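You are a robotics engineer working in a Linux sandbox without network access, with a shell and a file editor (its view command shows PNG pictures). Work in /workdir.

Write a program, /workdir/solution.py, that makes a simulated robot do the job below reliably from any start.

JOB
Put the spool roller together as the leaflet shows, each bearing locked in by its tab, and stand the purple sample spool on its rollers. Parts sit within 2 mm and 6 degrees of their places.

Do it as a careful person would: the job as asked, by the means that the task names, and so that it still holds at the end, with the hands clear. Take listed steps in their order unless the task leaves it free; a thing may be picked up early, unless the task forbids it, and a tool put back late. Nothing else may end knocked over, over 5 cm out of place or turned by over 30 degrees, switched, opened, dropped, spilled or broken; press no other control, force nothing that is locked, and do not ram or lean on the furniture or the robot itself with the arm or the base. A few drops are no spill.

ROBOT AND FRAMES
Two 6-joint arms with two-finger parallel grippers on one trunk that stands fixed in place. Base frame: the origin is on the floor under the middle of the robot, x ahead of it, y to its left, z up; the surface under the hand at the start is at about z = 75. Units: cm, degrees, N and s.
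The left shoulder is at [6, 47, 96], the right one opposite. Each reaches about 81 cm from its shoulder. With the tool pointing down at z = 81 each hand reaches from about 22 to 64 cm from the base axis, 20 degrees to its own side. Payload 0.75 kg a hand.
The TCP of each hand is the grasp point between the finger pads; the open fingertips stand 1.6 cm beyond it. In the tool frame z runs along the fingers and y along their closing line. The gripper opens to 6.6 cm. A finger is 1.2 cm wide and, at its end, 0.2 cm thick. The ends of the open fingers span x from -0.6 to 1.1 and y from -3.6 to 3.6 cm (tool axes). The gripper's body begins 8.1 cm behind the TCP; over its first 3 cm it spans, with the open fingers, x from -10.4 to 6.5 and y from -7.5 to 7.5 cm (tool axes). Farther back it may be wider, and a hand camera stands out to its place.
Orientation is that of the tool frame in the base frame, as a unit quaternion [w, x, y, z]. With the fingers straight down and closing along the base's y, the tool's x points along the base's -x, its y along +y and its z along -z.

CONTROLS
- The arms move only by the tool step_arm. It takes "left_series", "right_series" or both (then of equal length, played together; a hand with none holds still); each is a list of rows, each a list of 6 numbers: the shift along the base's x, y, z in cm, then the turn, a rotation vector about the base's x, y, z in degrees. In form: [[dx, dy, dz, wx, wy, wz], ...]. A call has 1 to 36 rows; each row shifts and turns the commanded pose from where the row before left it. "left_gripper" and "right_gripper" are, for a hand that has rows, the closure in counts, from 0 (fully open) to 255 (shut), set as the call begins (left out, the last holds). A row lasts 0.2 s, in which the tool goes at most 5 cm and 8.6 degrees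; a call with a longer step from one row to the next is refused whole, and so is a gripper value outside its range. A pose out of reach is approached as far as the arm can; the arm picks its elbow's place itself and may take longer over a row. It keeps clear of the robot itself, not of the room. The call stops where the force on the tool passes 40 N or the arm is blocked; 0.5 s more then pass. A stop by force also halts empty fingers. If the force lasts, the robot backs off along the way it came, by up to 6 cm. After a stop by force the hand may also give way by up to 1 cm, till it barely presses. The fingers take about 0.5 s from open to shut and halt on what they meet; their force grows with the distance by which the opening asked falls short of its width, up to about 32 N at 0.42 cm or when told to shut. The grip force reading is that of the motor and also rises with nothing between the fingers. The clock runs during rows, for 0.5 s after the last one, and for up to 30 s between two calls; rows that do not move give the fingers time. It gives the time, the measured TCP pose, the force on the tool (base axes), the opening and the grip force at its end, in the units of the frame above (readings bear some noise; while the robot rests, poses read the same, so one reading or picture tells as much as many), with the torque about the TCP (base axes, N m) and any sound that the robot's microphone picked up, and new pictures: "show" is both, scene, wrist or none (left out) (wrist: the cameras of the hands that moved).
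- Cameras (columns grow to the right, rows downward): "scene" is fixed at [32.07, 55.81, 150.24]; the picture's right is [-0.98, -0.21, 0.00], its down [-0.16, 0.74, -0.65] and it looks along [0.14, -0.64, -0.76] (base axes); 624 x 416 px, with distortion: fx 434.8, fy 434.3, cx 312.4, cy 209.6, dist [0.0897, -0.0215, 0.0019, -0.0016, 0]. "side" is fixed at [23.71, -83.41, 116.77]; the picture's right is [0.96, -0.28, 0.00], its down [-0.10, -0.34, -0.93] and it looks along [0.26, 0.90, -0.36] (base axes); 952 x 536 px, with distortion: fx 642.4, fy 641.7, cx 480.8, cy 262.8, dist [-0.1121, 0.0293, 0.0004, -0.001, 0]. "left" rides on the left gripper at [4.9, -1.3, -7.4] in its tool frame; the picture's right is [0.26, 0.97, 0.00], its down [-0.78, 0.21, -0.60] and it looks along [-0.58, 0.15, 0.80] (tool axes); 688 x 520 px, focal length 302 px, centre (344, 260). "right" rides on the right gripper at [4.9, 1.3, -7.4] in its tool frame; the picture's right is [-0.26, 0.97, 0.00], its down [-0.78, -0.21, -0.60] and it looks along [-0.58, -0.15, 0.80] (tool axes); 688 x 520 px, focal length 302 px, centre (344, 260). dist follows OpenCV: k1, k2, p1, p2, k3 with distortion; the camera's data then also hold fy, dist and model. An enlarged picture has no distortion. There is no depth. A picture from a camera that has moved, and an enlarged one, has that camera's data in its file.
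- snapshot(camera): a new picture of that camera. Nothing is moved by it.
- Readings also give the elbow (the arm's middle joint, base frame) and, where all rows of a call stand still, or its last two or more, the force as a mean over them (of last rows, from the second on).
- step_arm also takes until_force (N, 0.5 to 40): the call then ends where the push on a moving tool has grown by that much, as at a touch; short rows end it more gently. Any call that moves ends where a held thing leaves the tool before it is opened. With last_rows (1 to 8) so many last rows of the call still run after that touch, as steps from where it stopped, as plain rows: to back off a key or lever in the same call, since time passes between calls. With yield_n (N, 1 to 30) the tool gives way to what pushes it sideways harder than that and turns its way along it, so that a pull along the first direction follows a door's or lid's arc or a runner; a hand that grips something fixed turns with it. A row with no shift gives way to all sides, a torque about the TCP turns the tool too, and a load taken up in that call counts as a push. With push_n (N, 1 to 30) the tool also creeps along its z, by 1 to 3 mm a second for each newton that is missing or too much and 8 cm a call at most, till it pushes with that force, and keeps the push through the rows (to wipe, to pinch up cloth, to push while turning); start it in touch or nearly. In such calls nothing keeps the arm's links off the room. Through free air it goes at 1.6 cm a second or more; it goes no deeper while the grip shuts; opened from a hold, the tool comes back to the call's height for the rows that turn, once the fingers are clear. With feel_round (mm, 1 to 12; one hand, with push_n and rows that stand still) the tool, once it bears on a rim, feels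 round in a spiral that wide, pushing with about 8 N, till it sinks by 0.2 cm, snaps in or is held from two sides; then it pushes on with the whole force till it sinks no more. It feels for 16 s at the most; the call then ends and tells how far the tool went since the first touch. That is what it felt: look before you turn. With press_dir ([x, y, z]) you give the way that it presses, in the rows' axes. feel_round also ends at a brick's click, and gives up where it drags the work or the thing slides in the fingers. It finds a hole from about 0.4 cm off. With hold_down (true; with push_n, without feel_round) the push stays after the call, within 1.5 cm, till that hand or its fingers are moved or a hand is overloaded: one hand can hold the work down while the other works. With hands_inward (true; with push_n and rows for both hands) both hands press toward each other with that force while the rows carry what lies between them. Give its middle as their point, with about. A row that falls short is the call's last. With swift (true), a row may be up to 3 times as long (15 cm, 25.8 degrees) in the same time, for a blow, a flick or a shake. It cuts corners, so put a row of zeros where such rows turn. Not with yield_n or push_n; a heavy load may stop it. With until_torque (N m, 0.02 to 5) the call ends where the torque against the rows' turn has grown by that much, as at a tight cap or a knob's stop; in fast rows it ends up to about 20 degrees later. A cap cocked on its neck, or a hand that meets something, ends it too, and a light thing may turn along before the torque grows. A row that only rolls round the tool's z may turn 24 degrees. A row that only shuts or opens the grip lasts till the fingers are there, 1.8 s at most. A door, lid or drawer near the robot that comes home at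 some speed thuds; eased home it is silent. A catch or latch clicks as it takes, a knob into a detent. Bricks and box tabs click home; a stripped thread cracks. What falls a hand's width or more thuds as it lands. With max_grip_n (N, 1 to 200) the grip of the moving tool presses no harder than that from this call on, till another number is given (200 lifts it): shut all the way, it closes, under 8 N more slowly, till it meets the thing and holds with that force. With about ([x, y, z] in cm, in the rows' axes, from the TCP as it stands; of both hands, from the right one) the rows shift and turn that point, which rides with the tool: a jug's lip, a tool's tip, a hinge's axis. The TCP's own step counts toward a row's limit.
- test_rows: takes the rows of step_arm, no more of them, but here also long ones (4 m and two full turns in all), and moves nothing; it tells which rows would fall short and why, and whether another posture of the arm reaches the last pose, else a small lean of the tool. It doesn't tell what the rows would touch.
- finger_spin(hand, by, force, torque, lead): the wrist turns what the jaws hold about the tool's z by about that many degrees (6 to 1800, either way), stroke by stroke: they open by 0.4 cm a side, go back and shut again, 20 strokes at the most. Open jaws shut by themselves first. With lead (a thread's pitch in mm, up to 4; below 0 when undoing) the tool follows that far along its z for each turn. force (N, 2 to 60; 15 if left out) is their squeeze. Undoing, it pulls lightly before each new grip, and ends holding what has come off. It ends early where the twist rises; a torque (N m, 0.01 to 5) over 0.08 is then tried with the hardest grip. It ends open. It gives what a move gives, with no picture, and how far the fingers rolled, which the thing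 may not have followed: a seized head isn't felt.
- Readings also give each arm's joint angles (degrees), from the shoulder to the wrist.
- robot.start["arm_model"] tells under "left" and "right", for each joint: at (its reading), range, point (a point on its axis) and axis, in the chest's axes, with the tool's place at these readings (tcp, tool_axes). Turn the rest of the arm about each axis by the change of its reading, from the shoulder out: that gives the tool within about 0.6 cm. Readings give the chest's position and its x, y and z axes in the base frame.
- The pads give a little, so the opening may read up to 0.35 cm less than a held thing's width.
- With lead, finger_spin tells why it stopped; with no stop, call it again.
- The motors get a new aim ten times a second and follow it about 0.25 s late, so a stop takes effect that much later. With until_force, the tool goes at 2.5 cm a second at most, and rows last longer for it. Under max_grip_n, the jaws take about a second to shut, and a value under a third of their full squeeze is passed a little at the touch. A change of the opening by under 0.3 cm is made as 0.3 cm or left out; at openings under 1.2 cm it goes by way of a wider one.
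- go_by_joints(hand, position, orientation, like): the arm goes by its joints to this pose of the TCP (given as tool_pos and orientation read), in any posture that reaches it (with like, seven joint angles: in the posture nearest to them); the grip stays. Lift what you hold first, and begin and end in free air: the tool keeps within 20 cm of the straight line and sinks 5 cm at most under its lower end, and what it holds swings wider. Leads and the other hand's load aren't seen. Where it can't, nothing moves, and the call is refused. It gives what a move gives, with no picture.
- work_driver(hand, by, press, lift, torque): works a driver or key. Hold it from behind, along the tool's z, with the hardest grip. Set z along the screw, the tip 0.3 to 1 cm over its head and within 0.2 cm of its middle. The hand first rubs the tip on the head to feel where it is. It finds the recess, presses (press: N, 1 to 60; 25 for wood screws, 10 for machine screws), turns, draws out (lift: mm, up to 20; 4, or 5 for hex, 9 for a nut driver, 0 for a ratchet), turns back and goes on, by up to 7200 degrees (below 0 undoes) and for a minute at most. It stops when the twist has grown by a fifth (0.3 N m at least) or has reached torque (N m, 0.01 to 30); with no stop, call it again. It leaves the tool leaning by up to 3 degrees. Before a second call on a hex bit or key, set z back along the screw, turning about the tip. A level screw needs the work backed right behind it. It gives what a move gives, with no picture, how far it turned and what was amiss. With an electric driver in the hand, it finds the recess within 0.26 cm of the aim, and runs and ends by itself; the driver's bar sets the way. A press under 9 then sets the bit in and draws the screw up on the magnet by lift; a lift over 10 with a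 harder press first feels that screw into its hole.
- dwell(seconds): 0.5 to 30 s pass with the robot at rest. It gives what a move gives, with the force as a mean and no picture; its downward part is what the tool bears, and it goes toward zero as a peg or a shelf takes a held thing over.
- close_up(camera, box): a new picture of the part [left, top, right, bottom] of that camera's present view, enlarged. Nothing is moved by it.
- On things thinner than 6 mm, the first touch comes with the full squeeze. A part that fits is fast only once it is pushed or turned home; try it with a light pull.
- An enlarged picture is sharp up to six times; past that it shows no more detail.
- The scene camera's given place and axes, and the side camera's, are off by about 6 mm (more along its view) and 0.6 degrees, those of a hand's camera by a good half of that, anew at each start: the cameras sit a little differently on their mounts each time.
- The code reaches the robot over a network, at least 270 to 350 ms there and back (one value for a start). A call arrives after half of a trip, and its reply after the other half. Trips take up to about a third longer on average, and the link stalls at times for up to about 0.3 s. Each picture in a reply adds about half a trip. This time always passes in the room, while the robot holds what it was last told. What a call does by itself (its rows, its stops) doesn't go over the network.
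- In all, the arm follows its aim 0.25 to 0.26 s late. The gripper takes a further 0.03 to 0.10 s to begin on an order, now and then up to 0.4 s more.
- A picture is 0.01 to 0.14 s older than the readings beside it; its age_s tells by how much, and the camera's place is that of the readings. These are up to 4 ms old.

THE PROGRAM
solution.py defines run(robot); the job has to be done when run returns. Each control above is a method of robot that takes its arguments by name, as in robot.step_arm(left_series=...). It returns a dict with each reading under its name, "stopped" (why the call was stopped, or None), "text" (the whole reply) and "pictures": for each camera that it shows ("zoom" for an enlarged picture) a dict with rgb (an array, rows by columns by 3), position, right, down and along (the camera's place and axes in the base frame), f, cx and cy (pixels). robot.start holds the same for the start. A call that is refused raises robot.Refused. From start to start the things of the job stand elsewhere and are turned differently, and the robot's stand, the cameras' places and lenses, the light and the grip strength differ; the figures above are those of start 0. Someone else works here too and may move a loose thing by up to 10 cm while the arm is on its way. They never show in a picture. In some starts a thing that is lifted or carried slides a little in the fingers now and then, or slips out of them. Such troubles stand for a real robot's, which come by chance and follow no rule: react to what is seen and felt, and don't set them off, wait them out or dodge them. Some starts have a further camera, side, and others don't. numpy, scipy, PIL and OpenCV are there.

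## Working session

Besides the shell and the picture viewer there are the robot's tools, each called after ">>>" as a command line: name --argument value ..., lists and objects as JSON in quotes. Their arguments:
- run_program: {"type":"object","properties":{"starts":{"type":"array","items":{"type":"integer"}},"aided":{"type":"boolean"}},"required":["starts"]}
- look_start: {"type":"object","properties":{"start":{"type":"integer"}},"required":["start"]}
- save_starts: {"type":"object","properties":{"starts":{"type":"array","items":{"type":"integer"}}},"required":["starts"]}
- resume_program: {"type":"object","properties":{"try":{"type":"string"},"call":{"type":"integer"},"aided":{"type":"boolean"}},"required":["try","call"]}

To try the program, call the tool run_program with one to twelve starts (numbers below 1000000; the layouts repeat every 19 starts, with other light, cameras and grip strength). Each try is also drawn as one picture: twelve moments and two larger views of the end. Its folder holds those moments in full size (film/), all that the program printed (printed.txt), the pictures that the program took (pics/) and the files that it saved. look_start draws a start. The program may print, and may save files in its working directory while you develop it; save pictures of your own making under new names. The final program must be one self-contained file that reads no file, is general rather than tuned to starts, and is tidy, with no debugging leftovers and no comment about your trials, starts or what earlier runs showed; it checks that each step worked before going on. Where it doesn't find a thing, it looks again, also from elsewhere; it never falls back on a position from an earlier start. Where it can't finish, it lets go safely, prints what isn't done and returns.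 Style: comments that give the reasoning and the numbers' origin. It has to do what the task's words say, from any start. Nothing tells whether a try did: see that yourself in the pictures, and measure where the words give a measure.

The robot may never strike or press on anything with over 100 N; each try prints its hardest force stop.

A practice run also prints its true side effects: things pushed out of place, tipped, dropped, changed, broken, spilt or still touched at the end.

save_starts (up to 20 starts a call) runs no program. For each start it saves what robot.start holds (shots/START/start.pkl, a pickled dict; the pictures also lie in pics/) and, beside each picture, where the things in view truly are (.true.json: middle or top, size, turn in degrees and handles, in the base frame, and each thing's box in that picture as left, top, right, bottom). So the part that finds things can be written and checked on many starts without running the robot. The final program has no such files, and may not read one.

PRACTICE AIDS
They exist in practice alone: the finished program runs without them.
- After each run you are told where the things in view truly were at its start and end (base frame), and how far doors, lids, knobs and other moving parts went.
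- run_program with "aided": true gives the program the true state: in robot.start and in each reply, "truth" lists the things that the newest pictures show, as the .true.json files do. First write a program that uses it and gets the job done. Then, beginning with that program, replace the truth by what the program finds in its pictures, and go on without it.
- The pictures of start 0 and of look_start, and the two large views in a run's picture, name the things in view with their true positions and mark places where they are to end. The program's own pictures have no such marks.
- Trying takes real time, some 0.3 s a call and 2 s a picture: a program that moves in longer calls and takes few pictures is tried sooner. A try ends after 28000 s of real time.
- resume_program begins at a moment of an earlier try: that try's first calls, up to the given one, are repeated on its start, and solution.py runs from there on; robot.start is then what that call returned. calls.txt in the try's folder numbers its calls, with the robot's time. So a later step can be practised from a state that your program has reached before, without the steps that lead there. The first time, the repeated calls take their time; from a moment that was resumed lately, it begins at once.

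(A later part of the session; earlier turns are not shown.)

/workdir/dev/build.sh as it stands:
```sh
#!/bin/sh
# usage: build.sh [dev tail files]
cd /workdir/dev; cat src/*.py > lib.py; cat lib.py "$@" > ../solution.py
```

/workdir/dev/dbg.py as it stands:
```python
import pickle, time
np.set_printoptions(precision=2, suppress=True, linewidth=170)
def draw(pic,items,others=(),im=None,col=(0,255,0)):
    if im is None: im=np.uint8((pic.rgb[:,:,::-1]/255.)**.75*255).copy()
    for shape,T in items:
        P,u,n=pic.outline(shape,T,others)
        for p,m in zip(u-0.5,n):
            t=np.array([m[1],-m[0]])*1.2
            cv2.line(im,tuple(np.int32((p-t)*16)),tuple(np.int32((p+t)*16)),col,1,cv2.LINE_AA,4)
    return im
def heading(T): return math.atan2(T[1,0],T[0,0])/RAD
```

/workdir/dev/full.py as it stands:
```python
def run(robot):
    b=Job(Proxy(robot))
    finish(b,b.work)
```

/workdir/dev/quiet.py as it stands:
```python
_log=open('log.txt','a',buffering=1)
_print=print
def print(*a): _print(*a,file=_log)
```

```bash
cd /workdir/runs; sed 's/  */ /g; s/\[ /[/g' 052_start214/log.txt | grep -v " glide\| lean " | cut -c1-170; echo; sed 's/  */ /g; s/\[ /[/g' 053_start213/log.txt | cut -c1-170 | head -60
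```

```text
== CP 185 build_in frame t 0 cpu 1 pics 0
 look frame True [41.05 -21.28 76.26] [-0. -0.04 -0.01 0.12 0.05 0.08] sp 0.00 sh 0.97 vw 1.00 col 0.99 p001_look_frame
 last look 0.95 p002_lastlook
 shut 3.71
 took gap 3.71 miss [0. 0.01 0.08 -0.06 0. 0. ]
 put_down 195 frame [37.65 -12.62 76.87]
 look frame True [37.7 -10.04 77.57] [-0.03 -0.08 -0.16 -0.16 0.48 0.21] sp 0.00 sh 0.97 vw 1.00 col 0.99 p004_look_frame
 look frame True [37.65 -10.12 77.58] [-0.04 -0.09 0.02 -0.25 0.03 0.18] sp 0.05 sh 0.93 vw 0.94 col 1.00 p005_look_frame
 last look 1.00 p006_lastlook
 shut 3.71
 took gap 3.71 miss [0. 0.05 -0.11 0.37 0. 0. ]
 assembly 223 left True [-0.02 -0.15 0.06 -0.04 -0.14 0.32] z 75.06 whole 0.75 sp 0.00 sh 0.73 vw 0.45 col 0.98 p008_asm
 end_in 223
 press 231 [-0.32 -0.04 1.24 -0.7 4.32 -0.02] F [2.2 -3. 2. ]
 press 235 [-0.38 0.1 0.98 -0.45 4.37 -0.13] F [0.4 -1.7 0.4]
 seat 239
 assembly 246 left True [0.49 0.18 -0.03 -0.11 0.1 0.35] z 75.03 whole 0.86 sp 0.56 sh 0.91 vw 0.49 col 1.00 p009_asm
 sits 247 left frame True [0.07 0.06 0.03 -0.21 -0.07 0.2 ] sp 0.12 sh 0.93 vw 0.91 col 0.98 p010_sits
undone {'roller': 2, 'bearing': 4, 'tab': 4, 'guide': 1, 'spool': 1}
END t 567 cpu 15 calls 248 pics 12 built 3

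== CP 670 push_home bearing t 0 cpu 2 pics 0
 assembly 673 left True [-0.01 -0.11 0.01 0.03 0.15 0.01] z 75.00 whole 0.89 sp 0.11 sh 0.95 vw 0.61 col 1.00 p001_asm
 sits 674 left tab True [0.03 -0.03 -0.03 -0.13 -0.31 0.43] sp 0.00 sh 1.00 vw 0.63 col 0.98 p002_sits
 assembly 675 right True [-0.05 0.1 -0.01 -0.08 -0.03 0.17] z 74.99 whole 0.84 sp 0.09 sh 0.96 vw 0.74 col 0.92 p003_asm
 sits 676 right bearing True [-0.02 -1.09 -0.03 -0.32 -0.03 0.06] out 0.38 sp 0.84 sh 0.94 vw 0.72 col 1.00 p004_sits
 push 0.14 0.3 -> 0.64 [-0.03 0.55 -0.01] [-0.12 0.73 -0.14] [-3. 2.5 1.6] [1.1 0. -0.8]
 push 0.14 0.3 -> 0.45 [-0.1 0.35 0.05] [0.13 0.55 -0.26] [-3.7 3.4 1.7] [0.7 -0.9 1.5]
 push 0.14 0.3 -> 0.23 [0.1 0.18 0.02] [0.03 0.28 -0.3 ] [-2.1 4. 1.7] [-3.2 -3. 1.8]
 push 0.14 0.3 -> 0.08 [0.11 0.03 0.05] [0.03 0.13 -0.36] [-2.4 4. 1.8] [-3.5 -3.2 1.7]
 push 0.14 0.3 -> 0.07 [0.1 0.04 -0.05] [-0.08 0.1 -0.42] [-3. 5.7 1.5] [-0.9 -2.3 -1.7]
 push 0.14 1 -> 0.06 [0.05 0.06 -0.15] [-0.12 0.06 -0.34] [4.1 -0.4 0.2] [1.8 -1. -2.9]
 push -0.3 0 -> 0.27 [-0.26 0.3 -0.01] [0.24 0.24 -0.15] [4. -4.4 -3.3] [2.5 1.7 -3.9]
 assembly 699 right True [-0.04 -0.02 -0.01 -0.05 0.02 -0.13] z 74.98 whole 0.88 sp 0.09 sh 0.96 vw 0.73 col 0.97 p005_asm
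 sits 700 right bearing True [-0.03 -1.32 -0.04 -0.38 -0. 0.04] out 0.16 sp 0.84 sh 0.88 vw 0.58 col 1.00 p006_sits
== CP 700 build_in tab t 1531 cpu 9 pics 6
 take_aim 700 right q [24.92 26.88 116.64 76.79 44.43 -40.96] slack [-0.31 -0.38 0.35 0.53 0.12 -0.49] sag [0.23 0.04 -0.35 -0.36 -0.23 0.55]
 look tab True [47.09 -18.84 75.65] [-0.02 0.04 -1.14 0.11 0.07 -0.02] sp 0.00 sh 0.91 vw 1.00 col 1.00 p007_look_tab
 take 705 right tab cost 6.7 w 3.00 gap 3.90 lean 20 [47.09 -18.84 75.65]
 last look 0.95 p008_lastlook
 shut 2.90
 took gap 2.90 miss [0. 0.06 0.04 -0.16 0. -0. ]
 put_down 713 tab [47.91 -25.87 77.92]
 hold 715 True [-0.11 -0.1 -0.13 0. 0.04 -0. ] raw [0.42 -0.01 -1.16 0.01 0.23 -0.02] lean 35 sp 0.00 sh 0.88 vw 0.88 col 0.80 p009_hold
 look tab True [48.2 -25.65 75.85] [0.17 1.83 -2.42 -45.86 0.82 -1.44] sp 0.00 sh 0.72 vw 0.94 col 0.98 p010_look_tab
 look tab True [48.14 -25.42 76.21] [-0.09 0.26 0.89 16.66 -0.77 1.14] sp 0.00 sh 0.97 vw 0.98 col 1.00 p011_look_tab
 take 727 right tab cost 10.0 w 2.20 gap 3.10 lean 36 [48.14 -25.42 76.21]
 last look 1.00 p012_lastlook
 shut 2.08
 took gap 2.08 miss [-0. -0.01 -0.05 0.12 -0. 0. ]
 hold 739 True [0.02 0.02 0.02 0. -0.05 0. ] raw [0.06 0.04 -0.08 -0.01 -0.51 0.01] lean 60 sp 0.00 sh 0.97 vw 0.47 col 0.91 p013_hold
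 assembly 741 right True [0.05 0.04 0.01 0.17 -0.01 -0.15] z 75.00 whole 0.85 sp 0.00 sh 0.92 vw 0.48 col 0.95 p014_asm
 corner_in 742
 glide 745 [0.28 -0.86 2.54 -0.34 -17.75 -0.2 ] F [-2.7 -1.6 4.5]
 glide 746 [0.8 0.41 3.24 0.03 -17.66 -0.06] F [4.3 1.1 -2.6]
 glide 750 [0.68 0.44 2.06 -0.01 -17.86 0.07] F [-3.2 -1.9 1.7]
 lean 751 [0.61 0.06 2.18 0. -18.15 -0.25] F [-3.5 -2.1 -0.2]
 lean 752 [0.54 -0.14 2.1 -0.02 -18.08 0. ] F [-3.5 -2.7 0.9]
 lean 753 [0.69 -0.18 2.13 0.09 -17.97 0.03] F [0.4 -0.2 -1.7]
 lean 754 [0.07 -0.14 2.04 -0.08 -18.27 0.02] F [-4.5 -2.8 3.3]
 lean 755 [0. -0.08 2.05 -0.02 -10.06 0.44] F [2.3 0.7 -2.5]
 lean 756 [-0. -0.11 1.9 0.24 -5.01 0.33] F [1.2 1.4 -2.2]
 lean 757 [-0. -0.07 1.44 -0.12 -3.61 0.37] F [-0.7 -0.6 1.7]
 lean 758 [-0.01 -0.02 1.04 0.05 -0.02 0.18] F [3.8 0.3 -2.7]
 seat 758
 glide 759 [-0.02 0.03 0.33 0.18 0.15 -0.01] F [-0.4 -0.7 1.3]
 glide 760 [-0.04 -0.06 0.03 -0.28 0.11 0.11] F [-3.7 -3.4 5.4]
 assembly 765 right True [0.03 -0.01 -0. -0.06 0.14 0.26] z 75.00 whole 0.94 sp 0.00 sh 0.95 vw 0.61 col 0.96 p015_asm
 sits 766 right tab True [0. -0.1 -0.07 -2.07 -0.2 -0.15] sp 0.00 sh 0.97 vw 0.67 col 0.86 p016_sits
undone {'guide': 1, 'spool': 1}
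END t 1690 cpu 21 calls 767 pics 18 built 13
```

```bash
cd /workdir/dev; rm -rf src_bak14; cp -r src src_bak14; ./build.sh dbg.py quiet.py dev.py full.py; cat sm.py
```

```text
import sys,re,glob
for d in sorted(sum((glob.glob('/workdir/runs/'+a+'*') for a in sys.argv[1:]),[])):
    out=[];pk=0;t0=None
    for l in open(d+'/log.txt'):
        if l.startswith('== CP'):
            w=l.split(); nm=w[4][:2] if w[3]=='build_in' else w[3][:4]
            out.append(('/%d'%pk if pk else '')+' %s@%s'%(nm,w[2])); pk=0
        elif l.startswith('Trying'): out.append(' [!'+l[14:].strip().replace('the ','')+']')
        elif l.startswith(' put_down'): out.append(' pd')
        elif 'FIND AGAIN' in l: out.append(' FA')
        elif 'STOPPED' in l: out.append(' STOP')
        elif l.startswith('END'): out.append('\n   '+l.strip())
        elif re.match(r'\S*(Error|Failed|Stopped|Refused)',l): out.append('\n   '+l.strip())
        elif l.startswith('     glide'): pk+=1
    print(d.split('/')[-1],''.join(out))
```

>>> run_program --starts '[220,221,222,223,224,225,226,227,228,229,230,231]'

```text
start 220: the program ran to its end; ended at 1487 s after 689 calls; force stops 0; side effects: none; picture: runs/054_start220/film.png
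truly, at the start (base frame, cm): roller base middle [55.5, 5.1, 75.7], turned -163.0 degrees; side frame middle [45.4, 19.0, 77.9], turned 90.0 degrees; roller middle [51.7, 27.3, 76.7], turned -90.0 degrees; small bearing middle [40.4, 24.4, 76.5], turned -90.0 degrees; locking tab middle [40.0, 29.2, 77.2], turned -90.0 degrees; small bearing middle [45.4, 24.4, 76.5], turned -90.0 degrees; locking tab middle [45.5, 29.2, 77.2], turned -90.0 degrees; side frame middle [46.8, -9.2, 77.9], turned -90.0 degrees; roller middle [53.0, -17.5, 76.7], turned -90.0 degrees; small bearing middle [41.8, -14.5, 76.5], turned -90.0 degrees; locking tab middle [44.4, -23.6, 75.9], turned 140.0 degrees; small bearing middle [46.8, -14.5, 76.5], turned -90.0 degrees; locking tab middle [46.8, -19.3, 77.2], turned -90.0 degrees; filament guide middle [45.5, 39.4, 77.7], turned -90.0 degrees; sample spool middle [46.9, -30.3, 82.0], turned -90.0 degrees; roller tray middle [45.5, 31.4, 75.6], turned -90.0 degrees
truly, at the end (base frame, cm): roller base middle [41.5, 3.6, 75.7], turned -92.0 degrees; side frame middle [41.7, 7.9, 77.9], turned 88.0 degrees; roller middle [38.5, 3.6, 78.8], turned -92.0 degrees; small bearing middle [44.7, 7.4, 78.8], turned -92.0 degrees; locking tab middle [44.7, 7.9, 80.0], turned -92.0 degrees; small bearing middle [38.7, 7.5, 78.8], turned -92.0 degrees; locking tab middle [38.7, 8.1, 80.0], turned -91.0 degrees; side frame middle [41.5, -0.7, 77.9], turned -92.0 degrees; roller middle [44.6, 3.5, 78.8], turned -92.0 degrees; small bearing middle [38.5, -0.1, 78.8], turned 88.0 degrees; locking tab middle [44.5, -0.8, 80.0], turned 88.0 degrees; small bearing middle [44.5, -0.3, 78.8], turned 88.0 degrees; locking tab middle [38.5, -0.7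, 80.0], turned 88.0 degrees; filament guide middle [35.9, 3.7, 77.7], turned -92.0 degrees; sample spool middle [41.6, 3.7, 85.5], turned -91.0 degrees; roller tray middle [45.7, 31.3, 75.6], turned -90.0 degrees

start 221: the program ran to its end; ended at 1792 s after 789 calls; force stops 0; side effects: none; picture: runs/054_start221/film.png
truly, at the start (base frame, cm): roller base middle [35.7, -11.0, 75.7], turned -100.0 degrees; side frame middle [30.8, 4.5, 77.9], turned 91.0 degrees; roller middle [36.8, 13.0, 76.7], turned -89.0 degrees; small bearing middle [25.7, 9.8, 76.5], turned -89.0 degrees; locking tab middle [25.1, 14.6, 77.2], turned -89.0 degrees; small bearing middle [30.7, 9.9, 76.5], turned -89.0 degrees; locking tab middle [30.6, 14.7, 77.2], turned -89.0 degrees; side frame middle [33.1, -25.0, 77.9], turned -93.0 degrees; roller middle [38.9, -33.6, 76.7], turned -93.0 degrees; small bearing middle [27.8, -30.1, 76.5], turned -93.0 degrees; locking tab middle [27.0, -39.7, 75.9], turned 107.0 degrees; small bearing middle [33.0, -37.1, 76.5], turned -137.0 degrees; locking tab middle [35.0, -40.9, 75.9], turned 115.0 degrees; filament guide middle [30.4, 24.9, 77.7], turned -89.0 degrees; sample spool middle [32.2, -46.2, 82.0], turned -93.0 degrees; spool tray middle [32.5, -37.4, 75.6], turned -93.0 degrees
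truly, at the end (base frame, cm): roller base middle [33.7, -9.1, 75.7], turned -91.0 degrees; side frame middle [33.7, -13.4, 77.9], turned -91.0 degrees; roller middle [30.7, -9.1, 78.8], turned -91.0 degrees; small bearing middle [36.7, -12.9, 78.8], turned -91.0 degrees; locking tab middle [36.9, -4.7, 80.0], turned 89.0 degrees; small bearing middle [30.8, -5.2, 78.8], turned 89.0 degrees; locking tab middle [30.9, -4.6, 80.0], turned -91.0 degrees; side frame middle [33.8, -4.7, 77.9], turned 89.0 degrees; roller middle [36.8, -9.1, 78.8], turned 89.0 degrees; small bearing middle [30.7, -12.9, 78.8], turned 89.0 degrees; locking tab middle [30.7, -13.4, 80.0], turned 89.0 degrees; small bearing middle [36.9, -5.3, 78.8], turned -91.0 degrees; locking tab middle [36.7, -13.5, 80.0], turned 89.0 degrees; filament guide middle [28.2, -9.0, 77.7], turned -91.0 degrees; sample spool middle [33.8, -9.0, 85.5], turned -91.0 degrees; spool tray middle [32.5, -37.3, 75.6], turned -92.0 degrees
truly, parts that move: brass insert slides from 0 (shut) to 3 (open) mm: 0 at the start, 0 to 0 on the way, 0 at the end; insert press knob slides from 0 (shut) to 75 (open) mm: -0 at the start, -0 to -0 on the way, -0 at the end

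start 222: the program ran to its end; ended at 1708 s after 795 calls; force stops 0; side effects: none; picture: runs/054_start222/film.png
truly, at the start (base frame, cm): roller base middle [51.1, 0.0, 75.7], turned -95.0 degrees; side frame middle [47.4, 14.3, 77.9], turned 89.0 degrees; roller middle [53.8, 22.5, 76.7], turned -91.0 degrees; small bearing middle [42.5, 19.7, 76.5], turned -91.0 degrees; locking tab middle [42.1, 24.5, 77.2], turned -91.0 degrees; small bearing middle [47.5, 19.6, 76.5], turned -91.0 degrees; locking tab middle [47.6, 24.4, 77.2], turned -91.0 degrees; side frame middle [47.5, -14.4, 77.9], turned -91.0 degrees; roller middle [51.6, -27.9, 76.7], turned 134.0 degrees; small bearing middle [42.4, -19.7, 76.5], turned -91.0 degrees; locking tab middle [41.9, -24.5, 77.2], turned -91.0 degrees; small bearing middle [48.6, -17.6, 76.5], turned -81.0 degrees; locking tab middle [44.6, -30.2, 75.9], turned -178.0 degrees; filament guide middle [47.8, 34.6, 77.7], turned -91.0 degrees; sample spool middle [47.1, -38.9, 82.0], turned 88.0 degrees; spool tray middle [47.3, -26.7, 75.6], turned -91.0 degrees
truly, at the end (base frame, cm): roller base middle [43.4, 0.4, 75.7], turned -88.0 degrees; side frame middle [43.4, 4.7, 77.9], turned 92.0 degrees; roller middle [46.5, 0.5, 78.8], turned -89.0 degrees; small bearing middle [46.4, 4.3, 78.8], turned -88.0 degrees; locking tab middle [46.3, 4.9, 80.0], turned -88.0 degrees; locking tab middle [40.4, 4.7, 80.0], turned -88.0 degrees; side frame middle [43.6, -3.9, 77.9], turned -88.0 degrees; roller middle [40.4, 0.3, 78.8], turned -88.0 degrees; small bearing middle [40.6, -3.6, 78.8], turned -89.0 degrees; locking tab middle [40.6, -4.1, 80.0], turned -88.0 degrees; small bearing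 middle [46.6, -3.4, 78.8], turned -88.0 degrees; locking tab middle [46.6, -3.9, 80.0], turned 92.0 degrees; filament guide middle [37.9, 0.2, 77.7], turned -89.0 degrees; sample spool middle [43.5, 0.5, 85.6], turned -88.0 degrees; spool tray middle [47.3, -26.7, 75.6], turned -91.0 degrees; roller tray middle [47.6, 26.5, 75.6], turned -91.0 degrees

start 223: the program ran to its end; ended at 1715 s after 784 calls; force stops 0; side effects: none; picture: runs/054_start223/film.png
truly, at the start (base frame, cm): roller base middle [47.7, -10.5, 75.7], turned -87.0 degrees; side frame middle [46.3, 6.7, 77.9], turned 85.0 degrees; roller middle [53.2, 14.4, 76.7], turned -95.0 degrees; small bearing middle [41.8, 12.5, 76.5], turned -95.0 degrees; locking tab middle [41.7, 17.3, 77.2], turned -95.0 degrees; small bearing middle [46.7, 12.0, 76.5], turned -95.0 degrees; locking tab middle [47.2, 16.8, 77.2], turned -95.0 degrees; side frame middle [47.0, -23.4, 77.9], turned -89.0 degrees; roller middle [53.0, -34.2, 76.7], turned 84.0 degrees; small bearing middle [42.1, -28.8, 76.5], turned -89.0 degrees; locking tab middle [41.7, -33.6, 77.2], turned -89.0 degrees; small bearing middle [47.1, -28.7, 76.5], turned -89.0 degrees; locking tab middle [47.8, -39.5, 75.9], turned -109.0 degrees; filament guide middle [48.2, 27.0, 77.7], turned -95.0 degrees; sample spool middle [47.5, -44.5, 82.0], turned -89.0 degrees; roller tray middle [47.4, 19.0, 75.6], turned -95.0 degrees
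truly, at the end (base frame, cm): roller base middle [42.7, -7.0, 75.7], turned -89.0 degrees; side frame middle [42.7, -2.7, 77.9], turned 91.0 degrees; roller middle [45.8, -7.0, 78.8], turned -89.0 degrees; small bearing middle [39.7, -3.2, 78.8], turned -89.0 degrees; locking tab middle [39.7, -2.7, 80.0], turned -89.0 degrees; small bearing middle [45.7, -3.1, 78.8], turned -90.0 degrees; locking tab middle [45.7, -2.6, 80.0], turned -89.0 degrees; side frame middle [42.8, -11.3, 77.9], turned -89.0 degrees; roller middle [39.7, -7.1, 78.8], turned -89.0 degrees; small bearing middle [45.8, -10.8, 78.8], turned 91.0 degrees; locking tab middle [39.8, -11.4, 80.0], turned -89.0 degrees; locking tab middle [45.8, -11.3, 80.0], turned 91.0 degrees; filament guide middle [37.1, -7.1, 77.7], turned -89.0 degrees; sample spool middle [42.7, -6.9, 85.5], turned 91.0 degrees; spool tray middle [47.2, -35.7, 75.6], turned -89.0 degrees; roller tray middle [47.4, 19.0, 75.6], turned -95.0 degrees

start 224: the program ran to its end; ended at 1662 s after 737 calls; force stops 0; side effects: none; picture: runs/054_start224/film.png
truly, at the start (base frame, cm): roller base middle [42.5, -10.0, 75.7], turned -90.0 degrees; side frame middle [35.5, 3.7, 77.9], turned 83.0 degrees; roller middle [42.6, 11.3, 76.7], turned -97.0 degrees; small bearing middle [31.1, 9.6, 76.5], turned -97.0 degrees; locking tab middle [31.2, 14.4, 77.2], turned -97.0 degrees; small bearing middle [36.1, 9.0, 76.5], turned -97.0 degrees; locking tab middle [36.7, 13.8, 77.2], turned -97.0 degrees; side frame middle [36.1, -23.8, 77.9], turned -87.0 degrees; roller middle [42.7, -31.8, 76.7], turned -87.0 degrees; small bearing middle [31.4, -29.4, 76.5], turned -87.0 degrees; locking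 tab middle [31.1, -34.2, 77.2], turned -87.0 degrees; small bearing middle [39.0, -30.0, 76.5], turned 118.0 degrees; locking tab middle [39.1, -36.4, 75.9], turned 150.0 degrees; filament guide middle [37.8, 23.9, 77.7], turned -97.0 degrees; sample spool middle [37.3, -44.9, 82.0], turned -87.0 degrees; spool tray middle [36.8, -36.1, 75.6], turned -87.0 degrees
truly, at the end (base frame, cm): roller base middle [33.2, -8.3, 75.7], turned -91.0 degrees; side frame middle [33.2, -4.0, 77.9], turned 90.0 degrees; roller middle [36.2, -8.4, 78.8], turned -90.0 degrees; small bearing middle [36.2, -4.5, 78.8], turned 89.0 degrees; locking tab middle [36.2, -4.0, 80.0], turned -90.0 degrees; small bearing middle [30.2, -4.5, 78.8], turned -90.0 degrees; locking tab middle [30.2, -3.9, 80.0], turned -90.0 degrees; side frame middle [33.1, -12.6, 77.9], turned -91.0 degrees; roller middle [30.1, -8.3, 78.8], turned -91.0 degrees; small bearing middle [30.1, -12.1, 78.8], turned 89.0 degrees; locking tab middle [36.2, -12.7, 80.0], turned -91.0 degrees; small bearing middle [36.2, -12.1, 78.8], turned -91.0 degrees; locking tab middle [30.2, -12.6, 80.0], turned 89.0 degrees; filament guide middle [27.5, -8.2, 77.7], turned -91.0 degrees; sample spool middle [33.2, -8.3, 85.5], turned -91.0 degrees; spool tray middle [36.7, -36.0, 75.6], turned -87.0 degrees
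truly, parts that move: brass insert slides from 0 (shut) to 3 (open) mm: 0 at the start, 0 to 0 on the way, 0 at the end

start 225: the program ran to its end; ended at 1648 s after 771 calls; force stops 0; side effects: none; picture: runs/054_start225/film.png
truly, at the start (base frame, cm): roller base middle [55.9, -4.4, 75.7], turned -86.0 degrees; side frame middle [48.3, 9.0, 77.9], turned 95.0 degrees; roller middle [53.8, 17.9, 76.7], turned -85.0 degrees; small bearing middle [42.9, 13.9, 76.5], turned -85.0 degrees; locking tab middle [42.0, 18.6, 77.2], turned -85.0 degrees; small bearing middle [47.9, 14.3, 76.5], turned -85.0 degrees; locking tab middle [47.5, 19.1, 77.2], turned -85.0 degrees; side frame middle [47.3, -19.0, 77.9], turned -89.0 degrees; roller middle [53.7, -27.3, 76.7], turned -89.0 degrees; small bearing middle [42.4, -24.5, 76.5], turned -89.0 degrees; locking tab middle [42.0, -29.3, 77.2], turned -89.0 degrees; small bearing middle [47.4, -24.4, 76.5], turned -89.0 degrees; locking tab middle [45.1, -33.9, 75.9], turned 97.0 degrees; filament guide middle [46.6, 29.3, 77.7], turned -85.0 degrees; sample spool middle [47.8, -40.2, 82.0], turned -89.0 degrees; roller tray middle [47.3, 21.3, 75.6], turned -85.0 degrees
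truly, at the end (base frame, cm): roller base middle [43.0, -3.1, 75.7], turned -89.0 degrees; side frame middle [43.0, 1.2, 77.9], turned 91.0 degrees; roller middle [46.1, -3.0, 78.8], turned -89.0 degrees; small bearing middle [46.0, 0.8, 78.8], turned -89.0 degrees; locking tab middle [45.9, 1.4, 80.0], turned -89.0 degrees; small bearing middle [40.0, 0.7, 78.8], turned -89.0 degrees; locking tab middle [39.9, 1.2, 80.0], turned -89.0 degrees; side frame middle [43.1, -7.4, 77.9], turned -89.0 degrees; roller middle [40.1, -3.2, 78.8], turned 91.0 degrees; small bearing middle [46.2, -6.9, 78.8], turned 91.0 degrees; locking tab middle [40.2, -7.6, 80.0], turned -89.0 degrees; locking tab middle [46.2, -7.4, 80.0], turned 91.0 degrees; filament guide middle [37.4, -3.2, 77.7], turned -88.0 degrees; sample spool middle [43.1, -2.9, 85.5], turned -89.0 degrees; spool tray middle [47.7, -31.3, 75.6], turned -89.0 degrees; roller tray middle [47.3, 21.4, 75.6], turned -85.0 degrees

start 226: the program ran to its end; ended at 1870 s after 817 calls; force stops 0; side effects: none; picture: runs/054_start226/film.png
truly, at the start (base frame, cm): roller base middle [35.5, -9.6, 75.7], turned -169.0 degrees; side frame middle [37.3, 5.9, 77.9], turned 96.0 degrees; roller middle [42.6, 14.8, 76.7], turned -84.0 degrees; small bearing middle [31.7, 10.6, 76.5], turned -84.0 degrees; locking tab middle [30.7, 15.3, 77.2], turned -84.0 degrees; small bearing middle [36.7, 11.2, 76.5], turned -84.0 degrees; locking tab middle [36.2, 15.9, 77.2], turned -84.0 degrees; side frame middle [38.2, -25.1, 77.9], turned -91.0 degrees; roller middle [44.2, -33.5, 76.7], turned -91.0 degrees; small bearing middle [33.1, -30.3, 76.5], turned -91.0 degrees; locking tab middle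 [32.5, -35.1, 77.2], turned -91.0 degrees; small bearing middle [37.4, -33.6, 76.5], turned 167.0 degrees; locking tab middle [38.0, -35.2, 77.2], turned -91.0 degrees; filament guide middle [35.1, 26.1, 77.7], turned -84.0 degrees; sample spool middle [37.8, -46.2, 82.0], turned -91.0 degrees; roller tray middle [36.0, 18.1, 75.6], turned -84.0 degrees
truly, at the end (base frame, cm): roller base middle [34.2, -8.1, 75.7], turned -89.0 degrees; side frame middle [34.1, -3.9, 77.9], turned 91.0 degrees; roller middle [37.2, -8.1, 78.8], turned -89.0 degrees; small bearing middle [37.3, -11.9, 78.8], turned -89.0 degrees; locking tab middle [37.0, -3.7, 80.0], turned -89.0 degrees; small bearing middle [31.1, -4.4, 78.8], turned 91.0 degrees; locking tab middle [31.1, -3.9, 80.0], turned -89.0 degrees; side frame middle [34.3, -12.4, 77.9], turned -89.0 degrees; roller middle [31.1, -8.3, 78.8], turned 91.0 degrees; small bearing middle [31.3, -12.1, 78.8], turned 91.0 degrees; locking tab middle [37.3, -12.5, 80.0], turned -89.0 degrees; small bearing middle [37.1, -4.3, 78.8], turned 91.0 degrees; locking tab middle [31.3, -12.6, 80.0], turned 91.0 degrees; filament guide middle [28.6, -8.3, 77.7], turned 91.0 degrees; sample spool middle [34.2, -8.3, 85.5], turned 91.0 degrees; spool tray middle [38.0, -37.4, 75.6], turned -91.0 degrees
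truly, parts that move: brass insert slides from 0 (shut) to 3 (open) mm: 0 at the start, 0 to 0 on the way, 0 at the end

start 227: the program ran to its end; ended at 1849 s after 825 calls; force stops 0; side effects: none; picture: runs/054_start227/film.png
truly, at the start (base frame, cm): roller base middle [39.0, 0.0, 75.7], turned -92.0 degrees; side frame middle [33.1, 14.8, 77.9], turned 96.0 degrees; roller middle [38.3, 23.8, 76.7], turned -84.0 degrees; small bearing middle [27.5, 19.5, 76.5], turned -84.0 degrees; locking tab middle [26.5, 24.3, 77.2], turned -84.0 degrees; small bearing middle [32.5, 20.1, 76.5], turned -84.0 degrees; locking tab middle [31.9, 24.9, 77.2], turned -84.0 degrees; side frame middle [32.0, -14.8, 77.9], turned -89.0 degrees; roller middle [38.4, -23.0, 76.7], turned -89.0 degrees; small bearing middle [27.1, -20.2, 76.5], turned -89.0 degrees; locking tab middle [26.7, -25.0, 77.2], turned -89.0 degrees; small bearing middle [35.3, -19.4, 76.5], turned -178.0 degrees; locking tab middle [33.7, -30.4, 75.9], turned 89.0 degrees; filament guide middle [30.8, 35.0, 77.7], turned -84.0 degrees; sample spool middle [32.5, -35.9, 82.0], turned -89.0 degrees; roller tray middle [31.7, 27.1, 75.6], turned -84.0 degrees
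truly, at the end (base frame, cm): roller base middle [34.5, -0.2, 75.7], turned -91.0 degrees; side frame middle [34.6, 4.1, 77.9], turned 89.0 degrees; roller middle [31.5, -0.2, 78.8], turned -90.0 degrees; small bearing middle [37.6, 3.6, 78.8], turned 89.0 degrees; locking tab middle [37.6, 4.2, 80.0], turned -91.0 degrees; small bearing middle [31.6, 3.7, 78.8], turned 89.0 degrees; locking tab middle [31.6, 4.2, 80.0], turned -91.0 degrees; side frame middle [34.5, -4.5, 77.9], turned -91.0 degrees; roller middle [37.6, -0.3, 78.8], turned 90.0 degrees; small bearing middle [37.5, -4.1, 78.8], turned 89.0 degrees; locking tab middle [31.5, -4.5, 80.0], turned 89.0 degrees; small bearing middle [31.5, -4.0, 78.8], turned 89.0 degrees; locking tab middle [37.5, -4.6, 80.0], turned 89.0 degrees; filament guide middle [28.9, -0.2, 77.7], turned -91.0 degrees; sample spool middle [34.5, -0.2, 85.5], turned 90.0 degrees; spool tray middle [32.1, -27.1, 75.6], turned -88.0 degrees
truly, parts that move: insert press knob slides from 0 (shut) to 75 (open) mm: -0 at the start, -0 to -0 on the way, -0 at the end

start 228: the program ran to its end; ended at 1812 s after 813 calls; force stops 0; side effects: none; picture: runs/054_start228/film.png
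truly, at the start (base frame, cm): roller base middle [52.6, -4.0, 75.7], turned -78.0 degrees; side frame middle [47.2, 10.9, 77.9], turned 91.0 degrees; roller middle [53.2, 19.4, 76.7], turned -89.0 degrees; small bearing middle [42.0, 16.1, 76.5], turned -89.0 degrees; locking tab middle [41.4, 20.9, 77.2], turned -89.0 degrees; small bearing middle [47.0, 16.3, 76.5], turned -89.0 degrees; locking tab middle [46.9, 21.1, 77.2], turned -89.0 degrees; side frame middle [46.5, -18.5, 77.9], turned -93.0 degrees; roller middle [53.3, -31.1, 76.7], turned -123.0 degrees; small bearing middle [42.8, -22.0, 76.5], turned -51.0 degrees; locking tab middle [42.3, -33.4, 75.9], turned 32.0 degrees; small bearing middle [46.3, -23.8, 76.5], turned -93.0 degrees; locking tab middle [46.4, -33.1, 75.9], turned -10.0 degrees; filament guide middle [46.7, 31.3, 77.7], turned -89.0 degrees; sample spool middle [45.5, -39.6, 82.0], turned -93.0 degrees; spool tray middle [45.9, -30.8, 75.6], turned -93.0 degrees
truly, at the end (base frame, cm): roller base middle [42.1, -1.3, 75.7], turned -90.0 degrees; side frame middle [42.1, 3.0, 77.9], turned 90.0 degrees; roller middle [39.0, -1.3, 78.8], turned -90.0 degrees; small bearing middle [45.1, 2.5, 78.8], turned -90.0 degrees; locking tab middle [45.0, 3.1, 80.0], turned -90.0 degrees; small bearing middle [39.0, 2.5, 78.8], turned -90.0 degrees; locking tab middle [39.1, 3.0, 80.0], turned -90.0 degrees; side frame middle [42.1, -5.7, 77.9], turned -90.0 degrees; roller middle [45.1, -1.3, 78.8], turned 90.0 degrees; small bearing middle [39.0, -5.2, 78.8], turned 90.0 degrees; locking tab middle [45.1, -5.7, 80.0], turned 90.0 degrees; small bearing middle [45.1, -5.1, 78.8], turned 90.0 degrees; locking tab middle [39.1, -5.7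, 80.0], turned 90.0 degrees; filament guide middle [36.5, -1.4, 77.7], turned -89.0 degrees; sample spool middle [42.1, -1.1, 85.5], turned 90.0 degrees; spool tray middle [45.9, -30.8, 75.6], turned -93.0 degrees

start 229: the program ran to its end; ended at 1557 s after 706 calls; force stops 0; side effects: none; picture: runs/054_start229/film.png
truly, at the start (base frame, cm): roller base middle [55.2, 6.9, 75.7], turned 79.0 degrees; side frame middle [45.3, 22.1, 77.9], turned 88.0 degrees; roller middle [51.8, 30.2, 76.7], turned -92.0 degrees; small bearing middle [40.5, 27.6, 76.5], turned -92.0 degrees; locking tab middle [40.2, 32.4, 77.2], turned -92.0 degrees; small bearing middle [45.5, 27.4, 76.5], turned -92.0 degrees; locking tab middle [45.7, 32.2, 77.2], turned -92.0 degrees; side frame middle [46.4, -9.5, 77.9], turned -86.0 degrees; roller middle [53.1, -17.5, 76.7], turned -86.0 degrees; small bearing middle [41.7, -15.2, 76.5], turned -86.0 degrees; locking tab middle [41.6, -20.0, 77.2], turned -86.0 degrees; small bearing middle [45.7, -16.8, 76.5], turned 98.0 degrees; locking tab middle [48.8, -24.0, 75.9], turned -21.0 degrees; filament guide middle [46.0, 42.4, 77.7], turned -92.0 degrees; sample spool middle [47.9, -30.6, 82.0], turned -86.0 degrees; roller tray middle [45.7, 34.4, 75.6], turned -92.0 degrees
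truly, at the end (base frame, cm): roller base middle [41.5, 4.7, 75.7], turned 89.0 degrees; side frame middle [41.6, 9.0, 77.9], turned 89.0 degrees; roller middle [38.5, 4.7, 78.8], turned -91.0 degrees; small bearing middle [38.6, 8.6, 78.8], turned -91.0 degrees; locking tab middle [44.6, 9.1, 80.0], turned -91.0 degrees; small bearing middle [44.6, 8.5, 78.8], turned -91.0 degrees; locking tab middle [38.6, 9.1, 80.0], turned -91.0 degrees; side frame middle [41.5, 0.4, 77.9], turned -91.0 degrees; roller middle [44.6, 4.7, 78.8], turned -91.0 degrees; small bearing middle [44.5, 0.8, 78.8], turned 89.0 degrees; locking tab middle [38.5, 0.3, 80.0], turned -91.0 degrees; small bearing middle [38.5, 0.8, 78.8], turned -91.0 degrees; locking tab middle [44.5, 0.3, 80.0], turned 89.0 degrees; filament guide middle [47.1, 4.6, 77.7], turned -92.0 degrees; sample spool middle [41.5, 4.7, 85.5], turned -90.0 degrees; roller tray middle [45.6, 34.5, 75.6], turned -92.0 degrees

start 230: the program ran to its end; ended at 1665 s after 750 calls; force stops 0; side effects: none; picture: runs/054_start230/film.png
truly, at the start (base frame, cm): roller base middle [62.9, -7.7, 75.7], turned -74.0 degrees; side frame middle [49.7, 8.3, 77.9], turned 90.0 degrees; roller middle [55.9, 16.6, 76.7], turned -90.0 degrees; small bearing middle [44.7, 13.7, 76.5], turned -90.0 degrees; locking tab middle [44.2, 18.5, 77.2], turned -90.0 degrees; small bearing middle [49.7, 13.6, 76.5], turned -90.0 degrees; locking tab middle [49.7, 18.4, 77.2], turned -90.0 degrees; side frame middle [52.9, -23.8, 77.9], turned -93.0 degrees; roller middle [58.7, -32.4, 76.7], turned -93.0 degrees; small bearing middle [47.7, -28.9, 76.5], turned -93.0 degrees; locking tab middle [47.0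, -33.7, 77.2], turned -93.0 degrees; small bearing middle [54.2, -30.9, 76.5], turned 57.0 degrees; locking tab middle [50.7, -39.4, 75.9], turned -27.0 degrees; filament guide middle [49.7, 28.6, 77.7], turned -90.0 degrees; sample spool middle [52.1, -44.9, 82.0], turned -93.0 degrees; spool tray middle [52.4, -36.1, 75.6], turned -93.0 degrees
truly, at the end (base frame, cm): roller base middle [45.6, -6.7, 75.7], turned -90.0 degrees; side frame middle [45.6, -2.4, 77.9], turned 90.0 degrees; roller middle [48.7, -6.8, 78.8], turned -90.0 degrees; small bearing middle [48.7, -2.9, 78.8], turned -90.0 degrees; locking tab middle [48.6, -2.3, 80.0], turned -90.0 degrees; small bearing middle [42.6, -2.9, 78.8], turned -90.0 degrees; locking tab middle [42.6, -2.4, 80.0], turned -90.0 degrees; side frame middle [45.6, -11.1, 77.9], turned -90.0 degrees; roller middle [42.6, -6.8, 78.8], turned 90.0 degrees; small bearing middle [42.6, -10.7, 78.8], turned 90.0 degrees; locking tab middle [42.7, -11.2, 80.0], turned -90.0 degrees; small bearing middle [48.7, -10.6, 78.8], turned -90.0 degrees; locking tab middle [48.6, -11.2, 80.0], turned 90.0 degrees; filament guide middle [40.0, -6.7, 77.7], turned -90.0 degrees; sample spool middle [45.6, -6.6, 85.5], turned -90.0 degrees; spool tray middle [52.5, -36.2, 75.6], turned -93.0 degrees

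start 231: the program ran to its end; ended at 1885 s after 813 calls; force stops 0; side effects: none; picture: runs/054_start231/film.png
truly, at the start (base frame, cm): roller base middle [36.0, -3.9, 75.7], turned -88.0 degrees; side frame middle [32.6, 10.0, 77.9], turned 94.0 degrees; roller middle [38.1, 18.7, 76.7], turned -86.0 degrees; small bearing middle [27.2, 14.9, 76.5], turned -86.0 degrees; locking tab middle [26.3, 19.7, 77.2], turned -86.0 degrees; small bearing middle [32.2, 15.3, 76.5], turned -86.0 degrees; locking tab middle [31.8, 20.1, 77.2], turned -86.0 degrees; side frame middle [31.8, -19.2, 77.9], turned -90.0 degrees; roller middle [38.3, -26.5, 76.7], turned -177.0 degrees; small bearing middle [26.8, -24.5, 76.5], turned -90.0 degrees; locking tab middle [26.3, -29.3, 77.2], turned -90.0 degrees; small bearing middle [31.0, -22.9, 76.5], turned 93.0 degrees; locking tab middle [35.0, -34.5, 75.9], turned -26.0 degrees; filament guide middle [31.1, 30.2, 77.7], turned -86.0 degrees; sample spool middle [31.9, -40.3, 82.0], turned -90.0 degrees; leaflet middle [62.6, -6.5, 91.9], turned -90.0 degrees
truly, at the end (base frame, cm): roller base middle [35.5, -4.2, 75.7], turned -88.0 degrees; side frame middle [35.4, 0.1, 77.9], turned 92.0 degrees; roller middle [38.6, -4.1, 78.8], turned -88.0 degrees; small bearing middle [38.4, -0.3, 78.8], turned 92.0 degrees; locking tab middle [32.4, 0.1, 80.0], turned -88.0 degrees; small bearing middle [32.4, -0.5, 78.8], turned 92.0 degrees; locking tab middle [38.4, 0.2, 80.0], turned -88.0 degrees; side frame middle [35.6, -8.5, 77.9], turned -88.0 degrees; roller middle [32.5, -4.3, 78.8], turned -88.0 degrees; small bearing middle [38.6, -7.9, 78.8], turned 92.0 degrees; locking tab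 middle [32.7, -8.7, 80.0], turned -88.0 degrees; small bearing middle [32.6, -8.1, 78.8], turned -89.0 degrees; locking tab middle [38.7, -8.4, 80.0], turned 92.0 degrees; filament guide middle [29.9, -4.4, 77.7], turned -88.0 degrees; sample spool middle [35.5, -4.2, 85.5], turned -88.0 degrees; spool tray middle [31.9, -31.5, 75.6], turned -90.0 degrees
truly, parts that move: brass insert slides from 0 (shut) to 3 (open) mm: 0 at the start, 0 to 0 on the way, 0 at the end; insert press knob slides from 0 (shut) to 75 (open) mm: -0 at the start, -0 to -0 on the way, -0 at the end
```

```bash
cd /workdir/dev; python3 sm.py 054 | sed 's/@[0-9]*//g; s#/[0-9]*##g' | cut -c1-260; cd ../runs; grep -h "undone" 054*/log.txt | sort | uniq -c
```

```text
054_start220  get_ plac pd fr fr ro ro be be push be be push ta ta ta ta gu sp None None
   END t 1486 cpu 171 calls 689 pics 178 built 15
054_start221  get_ plac pd fr fr ro ro be be push be be pd FA push ta ta ta ta gu sp None None
   END t 1791 cpu 270 calls 789 pics 240 built 15
054_start222  get_ plac pd fr fr ro ro be be push be be push push ta ta ta ta pd gu sp [!spool stands on a flange] sp None None
   END t 1708 cpu 190 calls 795 pics 204 built 15
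054_start223  get_ plac pd fr fr ro ro be be push be be push ta ta ta ta pd gu sp None None
   END t 1715 cpu 179 calls 784 pics 196 built 15
054_start224  get_ plac pd fr fr ro STOP [!stopped in row 4 (right hand): held thing left tool; commanded pose is now measured one] FA ro ro be be push be be push ta ta ta ta pd gu sp None None
   END t 1662 cpu 183 calls 737 pics 198 built 15
054_start225  get_ plac pd fr fr [!frame does not go down] fr ro ro be be push be be push ta ta ta ta gu sp None None
   END t 1647 cpu 177 calls 771 pics 186 built 15
054_start226  get_ plac pd fr fr ro ro be be push be be pd FA push ta ta ta ta gu sp None None
   END t 1870 cpu 278 calls 817 pics 249 built 15
054_start227  get_ plac pd fr fr ro ro be be push be be push ta ta ta [!tab does not go down] pd push push ta ta gu sp None None
   END t 1848 cpu 225 calls 825 pics 225 built 15
054_start228  get_ plac pd fr fr ro ro be be push be be push [!a bearing does not go home] push ta ta ta pd ta pd gu sp None None
   END t 1812 cpu 189 calls 813 pics 205 built 15
054_start229  get_ plac pd fr fr ro ro be be push be be push ta ta ta ta pd gu sp None None
   END t 1557 cpu 170 calls 706 pics 187 built 15
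054_start230  get_ plac pd fr fr ro ro be be push be be push ta ta ta ta pd gu sp None None
   END t 1665 cpu 176 calls 750 pics 185 built 15
054_start231  get_ plac fr fr ro ro be be push be be push ta ta ta ta pd [!tab does not go down] pd push ta pd gu sp None None
   END t 1885 cpu 200 calls 813 pics 206 built 15
     12 undone {}
```

```bash
cd /workdir/runs; for r in 054_start227 054_start231; do echo $r; awk '/== CP .* build_in tab/{f=1} f' $r/log.txt | grep -v " look\| took\| shut\| take\|hold\| glide\| push \|assembly\| put_down" | sed 's/  */ /g; s/\[ /[/g' | awk '/ lean /{n++; last=$0; next} /press/{next} {if(n){print "   leans",n,"last",last; n=0}; print}' | cut -c1-130 | grep -v "^ *seat\|corner_in" | head -48; grep " sits .* bearing" $r/log.txt | sed 's/  */ /g' | awk '{printf "%s:%s ", $2,$3; for(i=1;i<=NF;i++) if($i=="out") printf "%s | ", $(i+1)}'; echo; done
```

```text
054_start227
== CP 483 build_in tab t 1122 cpu 168 pics 160
   leans 8 last  lean 513 [0.06 -0.11 0.94 0.14 0.34 -0.43] F [3.1 -4.6 -1.2]
 sits 521 left tab True [0.08 0.01 -0.08 0.18 -0.73 -0.24] sp 0.00 sh 0.90 vw 0.64 col 0.98 p113_sits
== CP 521 build_in tab t 1202 cpu 173 pics 167
   leans 8 last  lean 553 [0. -0.08 1.05 0.12 0.05 0.5 ] F [-3.6 4.9 0.4]
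 sits 561 left tab True [0.04 0.03 -0.01 1.45 -0.13 -0.15] sp 0.00 sh 0.86 vw 0.73 col 0.98 p119_sits
== CP 561 build_in tab t 1275 cpu 178 pics 174
   leans 9 last  lean 592 [-0.06 0.06 1.62 -0.59 0.06 0.04] F [-1.9 -0.4 11.8]
Trying again: the tab does not go down
 recover 599 [(2.08, array([19.94, 11.33, -4.32, 0.1 , -1.15, 2.44]))]
== CP 610 push_home bearing t 1382 cpu 185 pics 181
 sits 614 left tab True [0.06 -0.12 -0.05 -0.31 -0.28 0.68] sp 0.00 sh 0.99 vw 0.61 col 0.98 p127_sits
 sits 616 right bearing True [-0. -1.16 -0.02 0.02 -0.03 -0.47] out 0.31 sp 0.87 sh 0.94 vw 0.67 col 1.00 p129_sits
 sits 639 right bearing True [-0.04 -1.06 -0.02 -0.18 -0.07 1.12] out 0.40 sp 0.83 sh 0.94 vw 0.76 col 1.00 p131_sits
 sits 641 right bearing True [-0.02 -1.28 -0.01 -0.18 -0. 0.05] out 0.18 sp 0.84 sh 0.97 vw 0.57 col 1.00 p133_sits
== CP 641 push_home bearing t 1444 cpu 194 pics 189
 sits 645 left tab True [0.05 -0.1 -0.04 -0.38 -0.23 0.29] sp 0.00 sh 0.94 vw 0.61 col 0.96 p135_sits
 sits 647 right bearing True [-0. -1.04 -0. -0.21 0.11 1.12] out 0.42 sp 0.86 sh 0.94 vw 0.71 col 1.00 p137_sits
 sits 673 right bearing True [-0.01 -1.28 -0.01 -0.1 0. 0.13] out 0.18 sp 0.79 sh 0.87 vw 0.58 col 1.00 p139_sits
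 sits 675 right bearing True [-0.01 -1.29 -0.02 0.17 0. 0.34] out 0.17 sp 0.90 sh 0.95 vw 0.50 col 1.00 p141_sits
== CP 675 build_in tab t 1508 cpu 204 pics 197
   leans 8 last  lean 707 [-0.11 0.09 0.95 -0.08 -0.17 0.5 ] F [3.3 2.7 -2.8]
 sits 715 right tab True [-0. -0.02 0.01 -1.86 -0.31 0.26] sp 0.00 sh 0.96 vw 0.65 col 0.79 p147_sits
== CP 715 build_in tab t 1601 cpu 210 pics 204
   leans 8 last  lean 745 [0.04 -0.05 0.92 0.3 0.15 0.2 ] F [2.8 2.5 -2.3]
 sits 753 right tab True [-0.02 -0.03 -0.01 -0.14 -0.15 0.05] sp 0.00 sh 0.98 vw 0.71 col 0.81 p153_sits
== CP 753 build_in guide t 1680 cpu 214 pics 211
 straight_in 775
 sits 786 left guide True [0.04 0. 0.05 0.8 -0.31 -2.1 ] sp 0.00 sh 0.82 vw 0.82 col 0.93 p159_sits
== CP 786 build_in spool t 1748 cpu 218 pics 218
 centre_in 804
 straight_in 804
   leans 2 last  lean 811 [-0.05 -0.32 0.04 0.29 0.15 0.37] F [5.7 9.4 -2.6]
 open 819 [0.07 0.01 0.01 -0.29 -0.19 0.01] F [0.4 -0.1 -0.9]
 sits 824 right spool True [0.09 -0.04 -0.11 1. -0. 0.25] sp 0.00 sh 0.93 vw 0.97 col 0.78 p165_sits
== CP 824 None t 1840 cpu 225 pics 225
== CP 824 None t 1840 cpu 225 pics 225
undone {}
END t 1848 cpu 225 calls 825 pics 225 built 15
307:left 1.56 | 337:right 1.59 | 341:left 1.57 | 343:right 1.59 | 375:left 0.16 | 377:right 0.17 | 405:left 1.52 | 431:right 1.41 | 435:left 1.54 | 437:right 1.41 | 471:left 0.17 | 475:right 0.18 | 479:left 0.18 | 483:right 0.18 | 616:right 0.31 | 639:right 0.40 | 641:right 0.18 | 647:right 0.42 | 673:right 0.18 | 675:right 0.17 | 
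054_start231
== CP 454 build_in tab t 1085 cpu 134 pics 139
   leans 8 last  lean 484 [0.01 0. 0.72 0.29 -0.26 0.41] F [3. 4.2 -1.8]
 sits 492 right tab True [-0.08 -0.02 -0.08 -0.03 1.09 0.18] sp 0.00 sh 0.96 vw 0.66 col 0.98 p097_sits
== CP 492 build_in tab t 1167 cpu 139 pics 146
   leans 9 last  lean 521 [0.05 -0.19 1.11 0.24 0.09 0.65] F [-4.8 6. -0.4]
 sits 529 left tab True [0.07 0.01 -0.06 0.23 -1.06 -0.24] sp 0.00 sh 0.79 vw 0.60 col 0.95 p103_sits
== CP 529 build_in tab t 1246 cpu 146 pics 153
   leans 8 last  lean 563 [0.05 -0.14 0.74 0.14 0.22 -0.25] F [3.6 -4.8 -1.2]
 sits 571 left tab True [0.06 0.01 -0.07 -1.02 -0.77 -0.3 ] sp 0.00 sh 0.91 vw 0.60 col 0.98 p109_sits
== CP 571 build_in tab t 1325 cpu 150 pics 160
   leans 12 last  lean 626 [-0.06 0.02 1.68 -0.73 0.29 0.11] F [-6.4 -3.1 10.5]
Trying again: the tab does not go down
 recover 633 [(2.09, array([-10.46, 17. , -13.7 , -11.4 , -72.44, -64.53]))]
== CP 646 push_home bearing t 1498 cpu 166 pics 172
 sits 650 left tab True [0.07 -0.14 -0.09 -0.46 -0.43 0.8 ] sp 0.00 sh 0.97 vw 0.61 col 0.98 p121_sits
 sits 652 right bearing True [-0.02 -1.14 -0.01 -0.24 -0. 0.19] out 0.32 sp 0.83 sh 0.95 vw 0.72 col 1.00 p123_sits
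 sits 675 right bearing True [-0.01 -1.27 -0. -0.26 -0. -0.14] out 0.18 sp 0.77 sh 0.90 vw 0.58 col 1.00 p125_sits
== CP 675 build_in tab t 1553 cpu 172 pics 178
   leans 8 last  lean 734 [-0.02 0.1 0.98 0.18 -0.01 0.3 ] F [3.4 1.5 -1.4]
 sits 742 right tab True [0.06 -0.06 -0.09 0.45 -1.3 0.73] sp 0.00 sh 0.91 vw 0.65 col 0.76 p135_sits
== CP 742 build_in guide t 1716 cpu 186 pics 190
 straight_in 763
 sits 776 left guide False [-0.01 -0.03 0. -0.34 -1.16 -6.67] sp 0.12 sh 0.61 vw 0.78 col 0.89 p141_sits
 sits 781 right guide True [-0.01 0. -0. 0.15 -0.51 -4.07] sp 0.06 sh 0.75 vw 0.78 col 0.60 p143_sits
== CP 781 build_in spool t 1807 cpu 193 pics 199
 centre_in 797
 straight_in 797
   leans 2 last  lean 803 [0.02 -0.37 -0. 0.18 0.04 0.08] F [4.7 8.4 -2.6]
 open 807 [0.08 0.05 -0.05 0.18 0.02 0.15] F [2.5 3.1 0. ]
 sits 812 right spool True [0.05 0.05 -0.09 -0.31 0. 0.05] sp 0.00 sh 0.96 vw 0.98 col 0.86 p149_sits
== CP 812 None t 1876 cpu 200 pics 206
== CP 812 None t 1876 cpu 200 pics 206
undone {}
END t 1885 cpu 200 calls 813 pics 206 built 15
271:right 1.46 | 302:left 1.55 | 306:left 1.54 | 308:right 1.44 | 335:left 0.18 | 337:right 0.16 | 374:right 1.35 | 401:left 1.61 | 405:left 1.61 | 407:right 1.37 | 442:left 0.15 | 446:right 0.19 | 450:left 0.17 | 454:right 0.19 | 652:right 0.32 | 675:right 0.18 | 
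```

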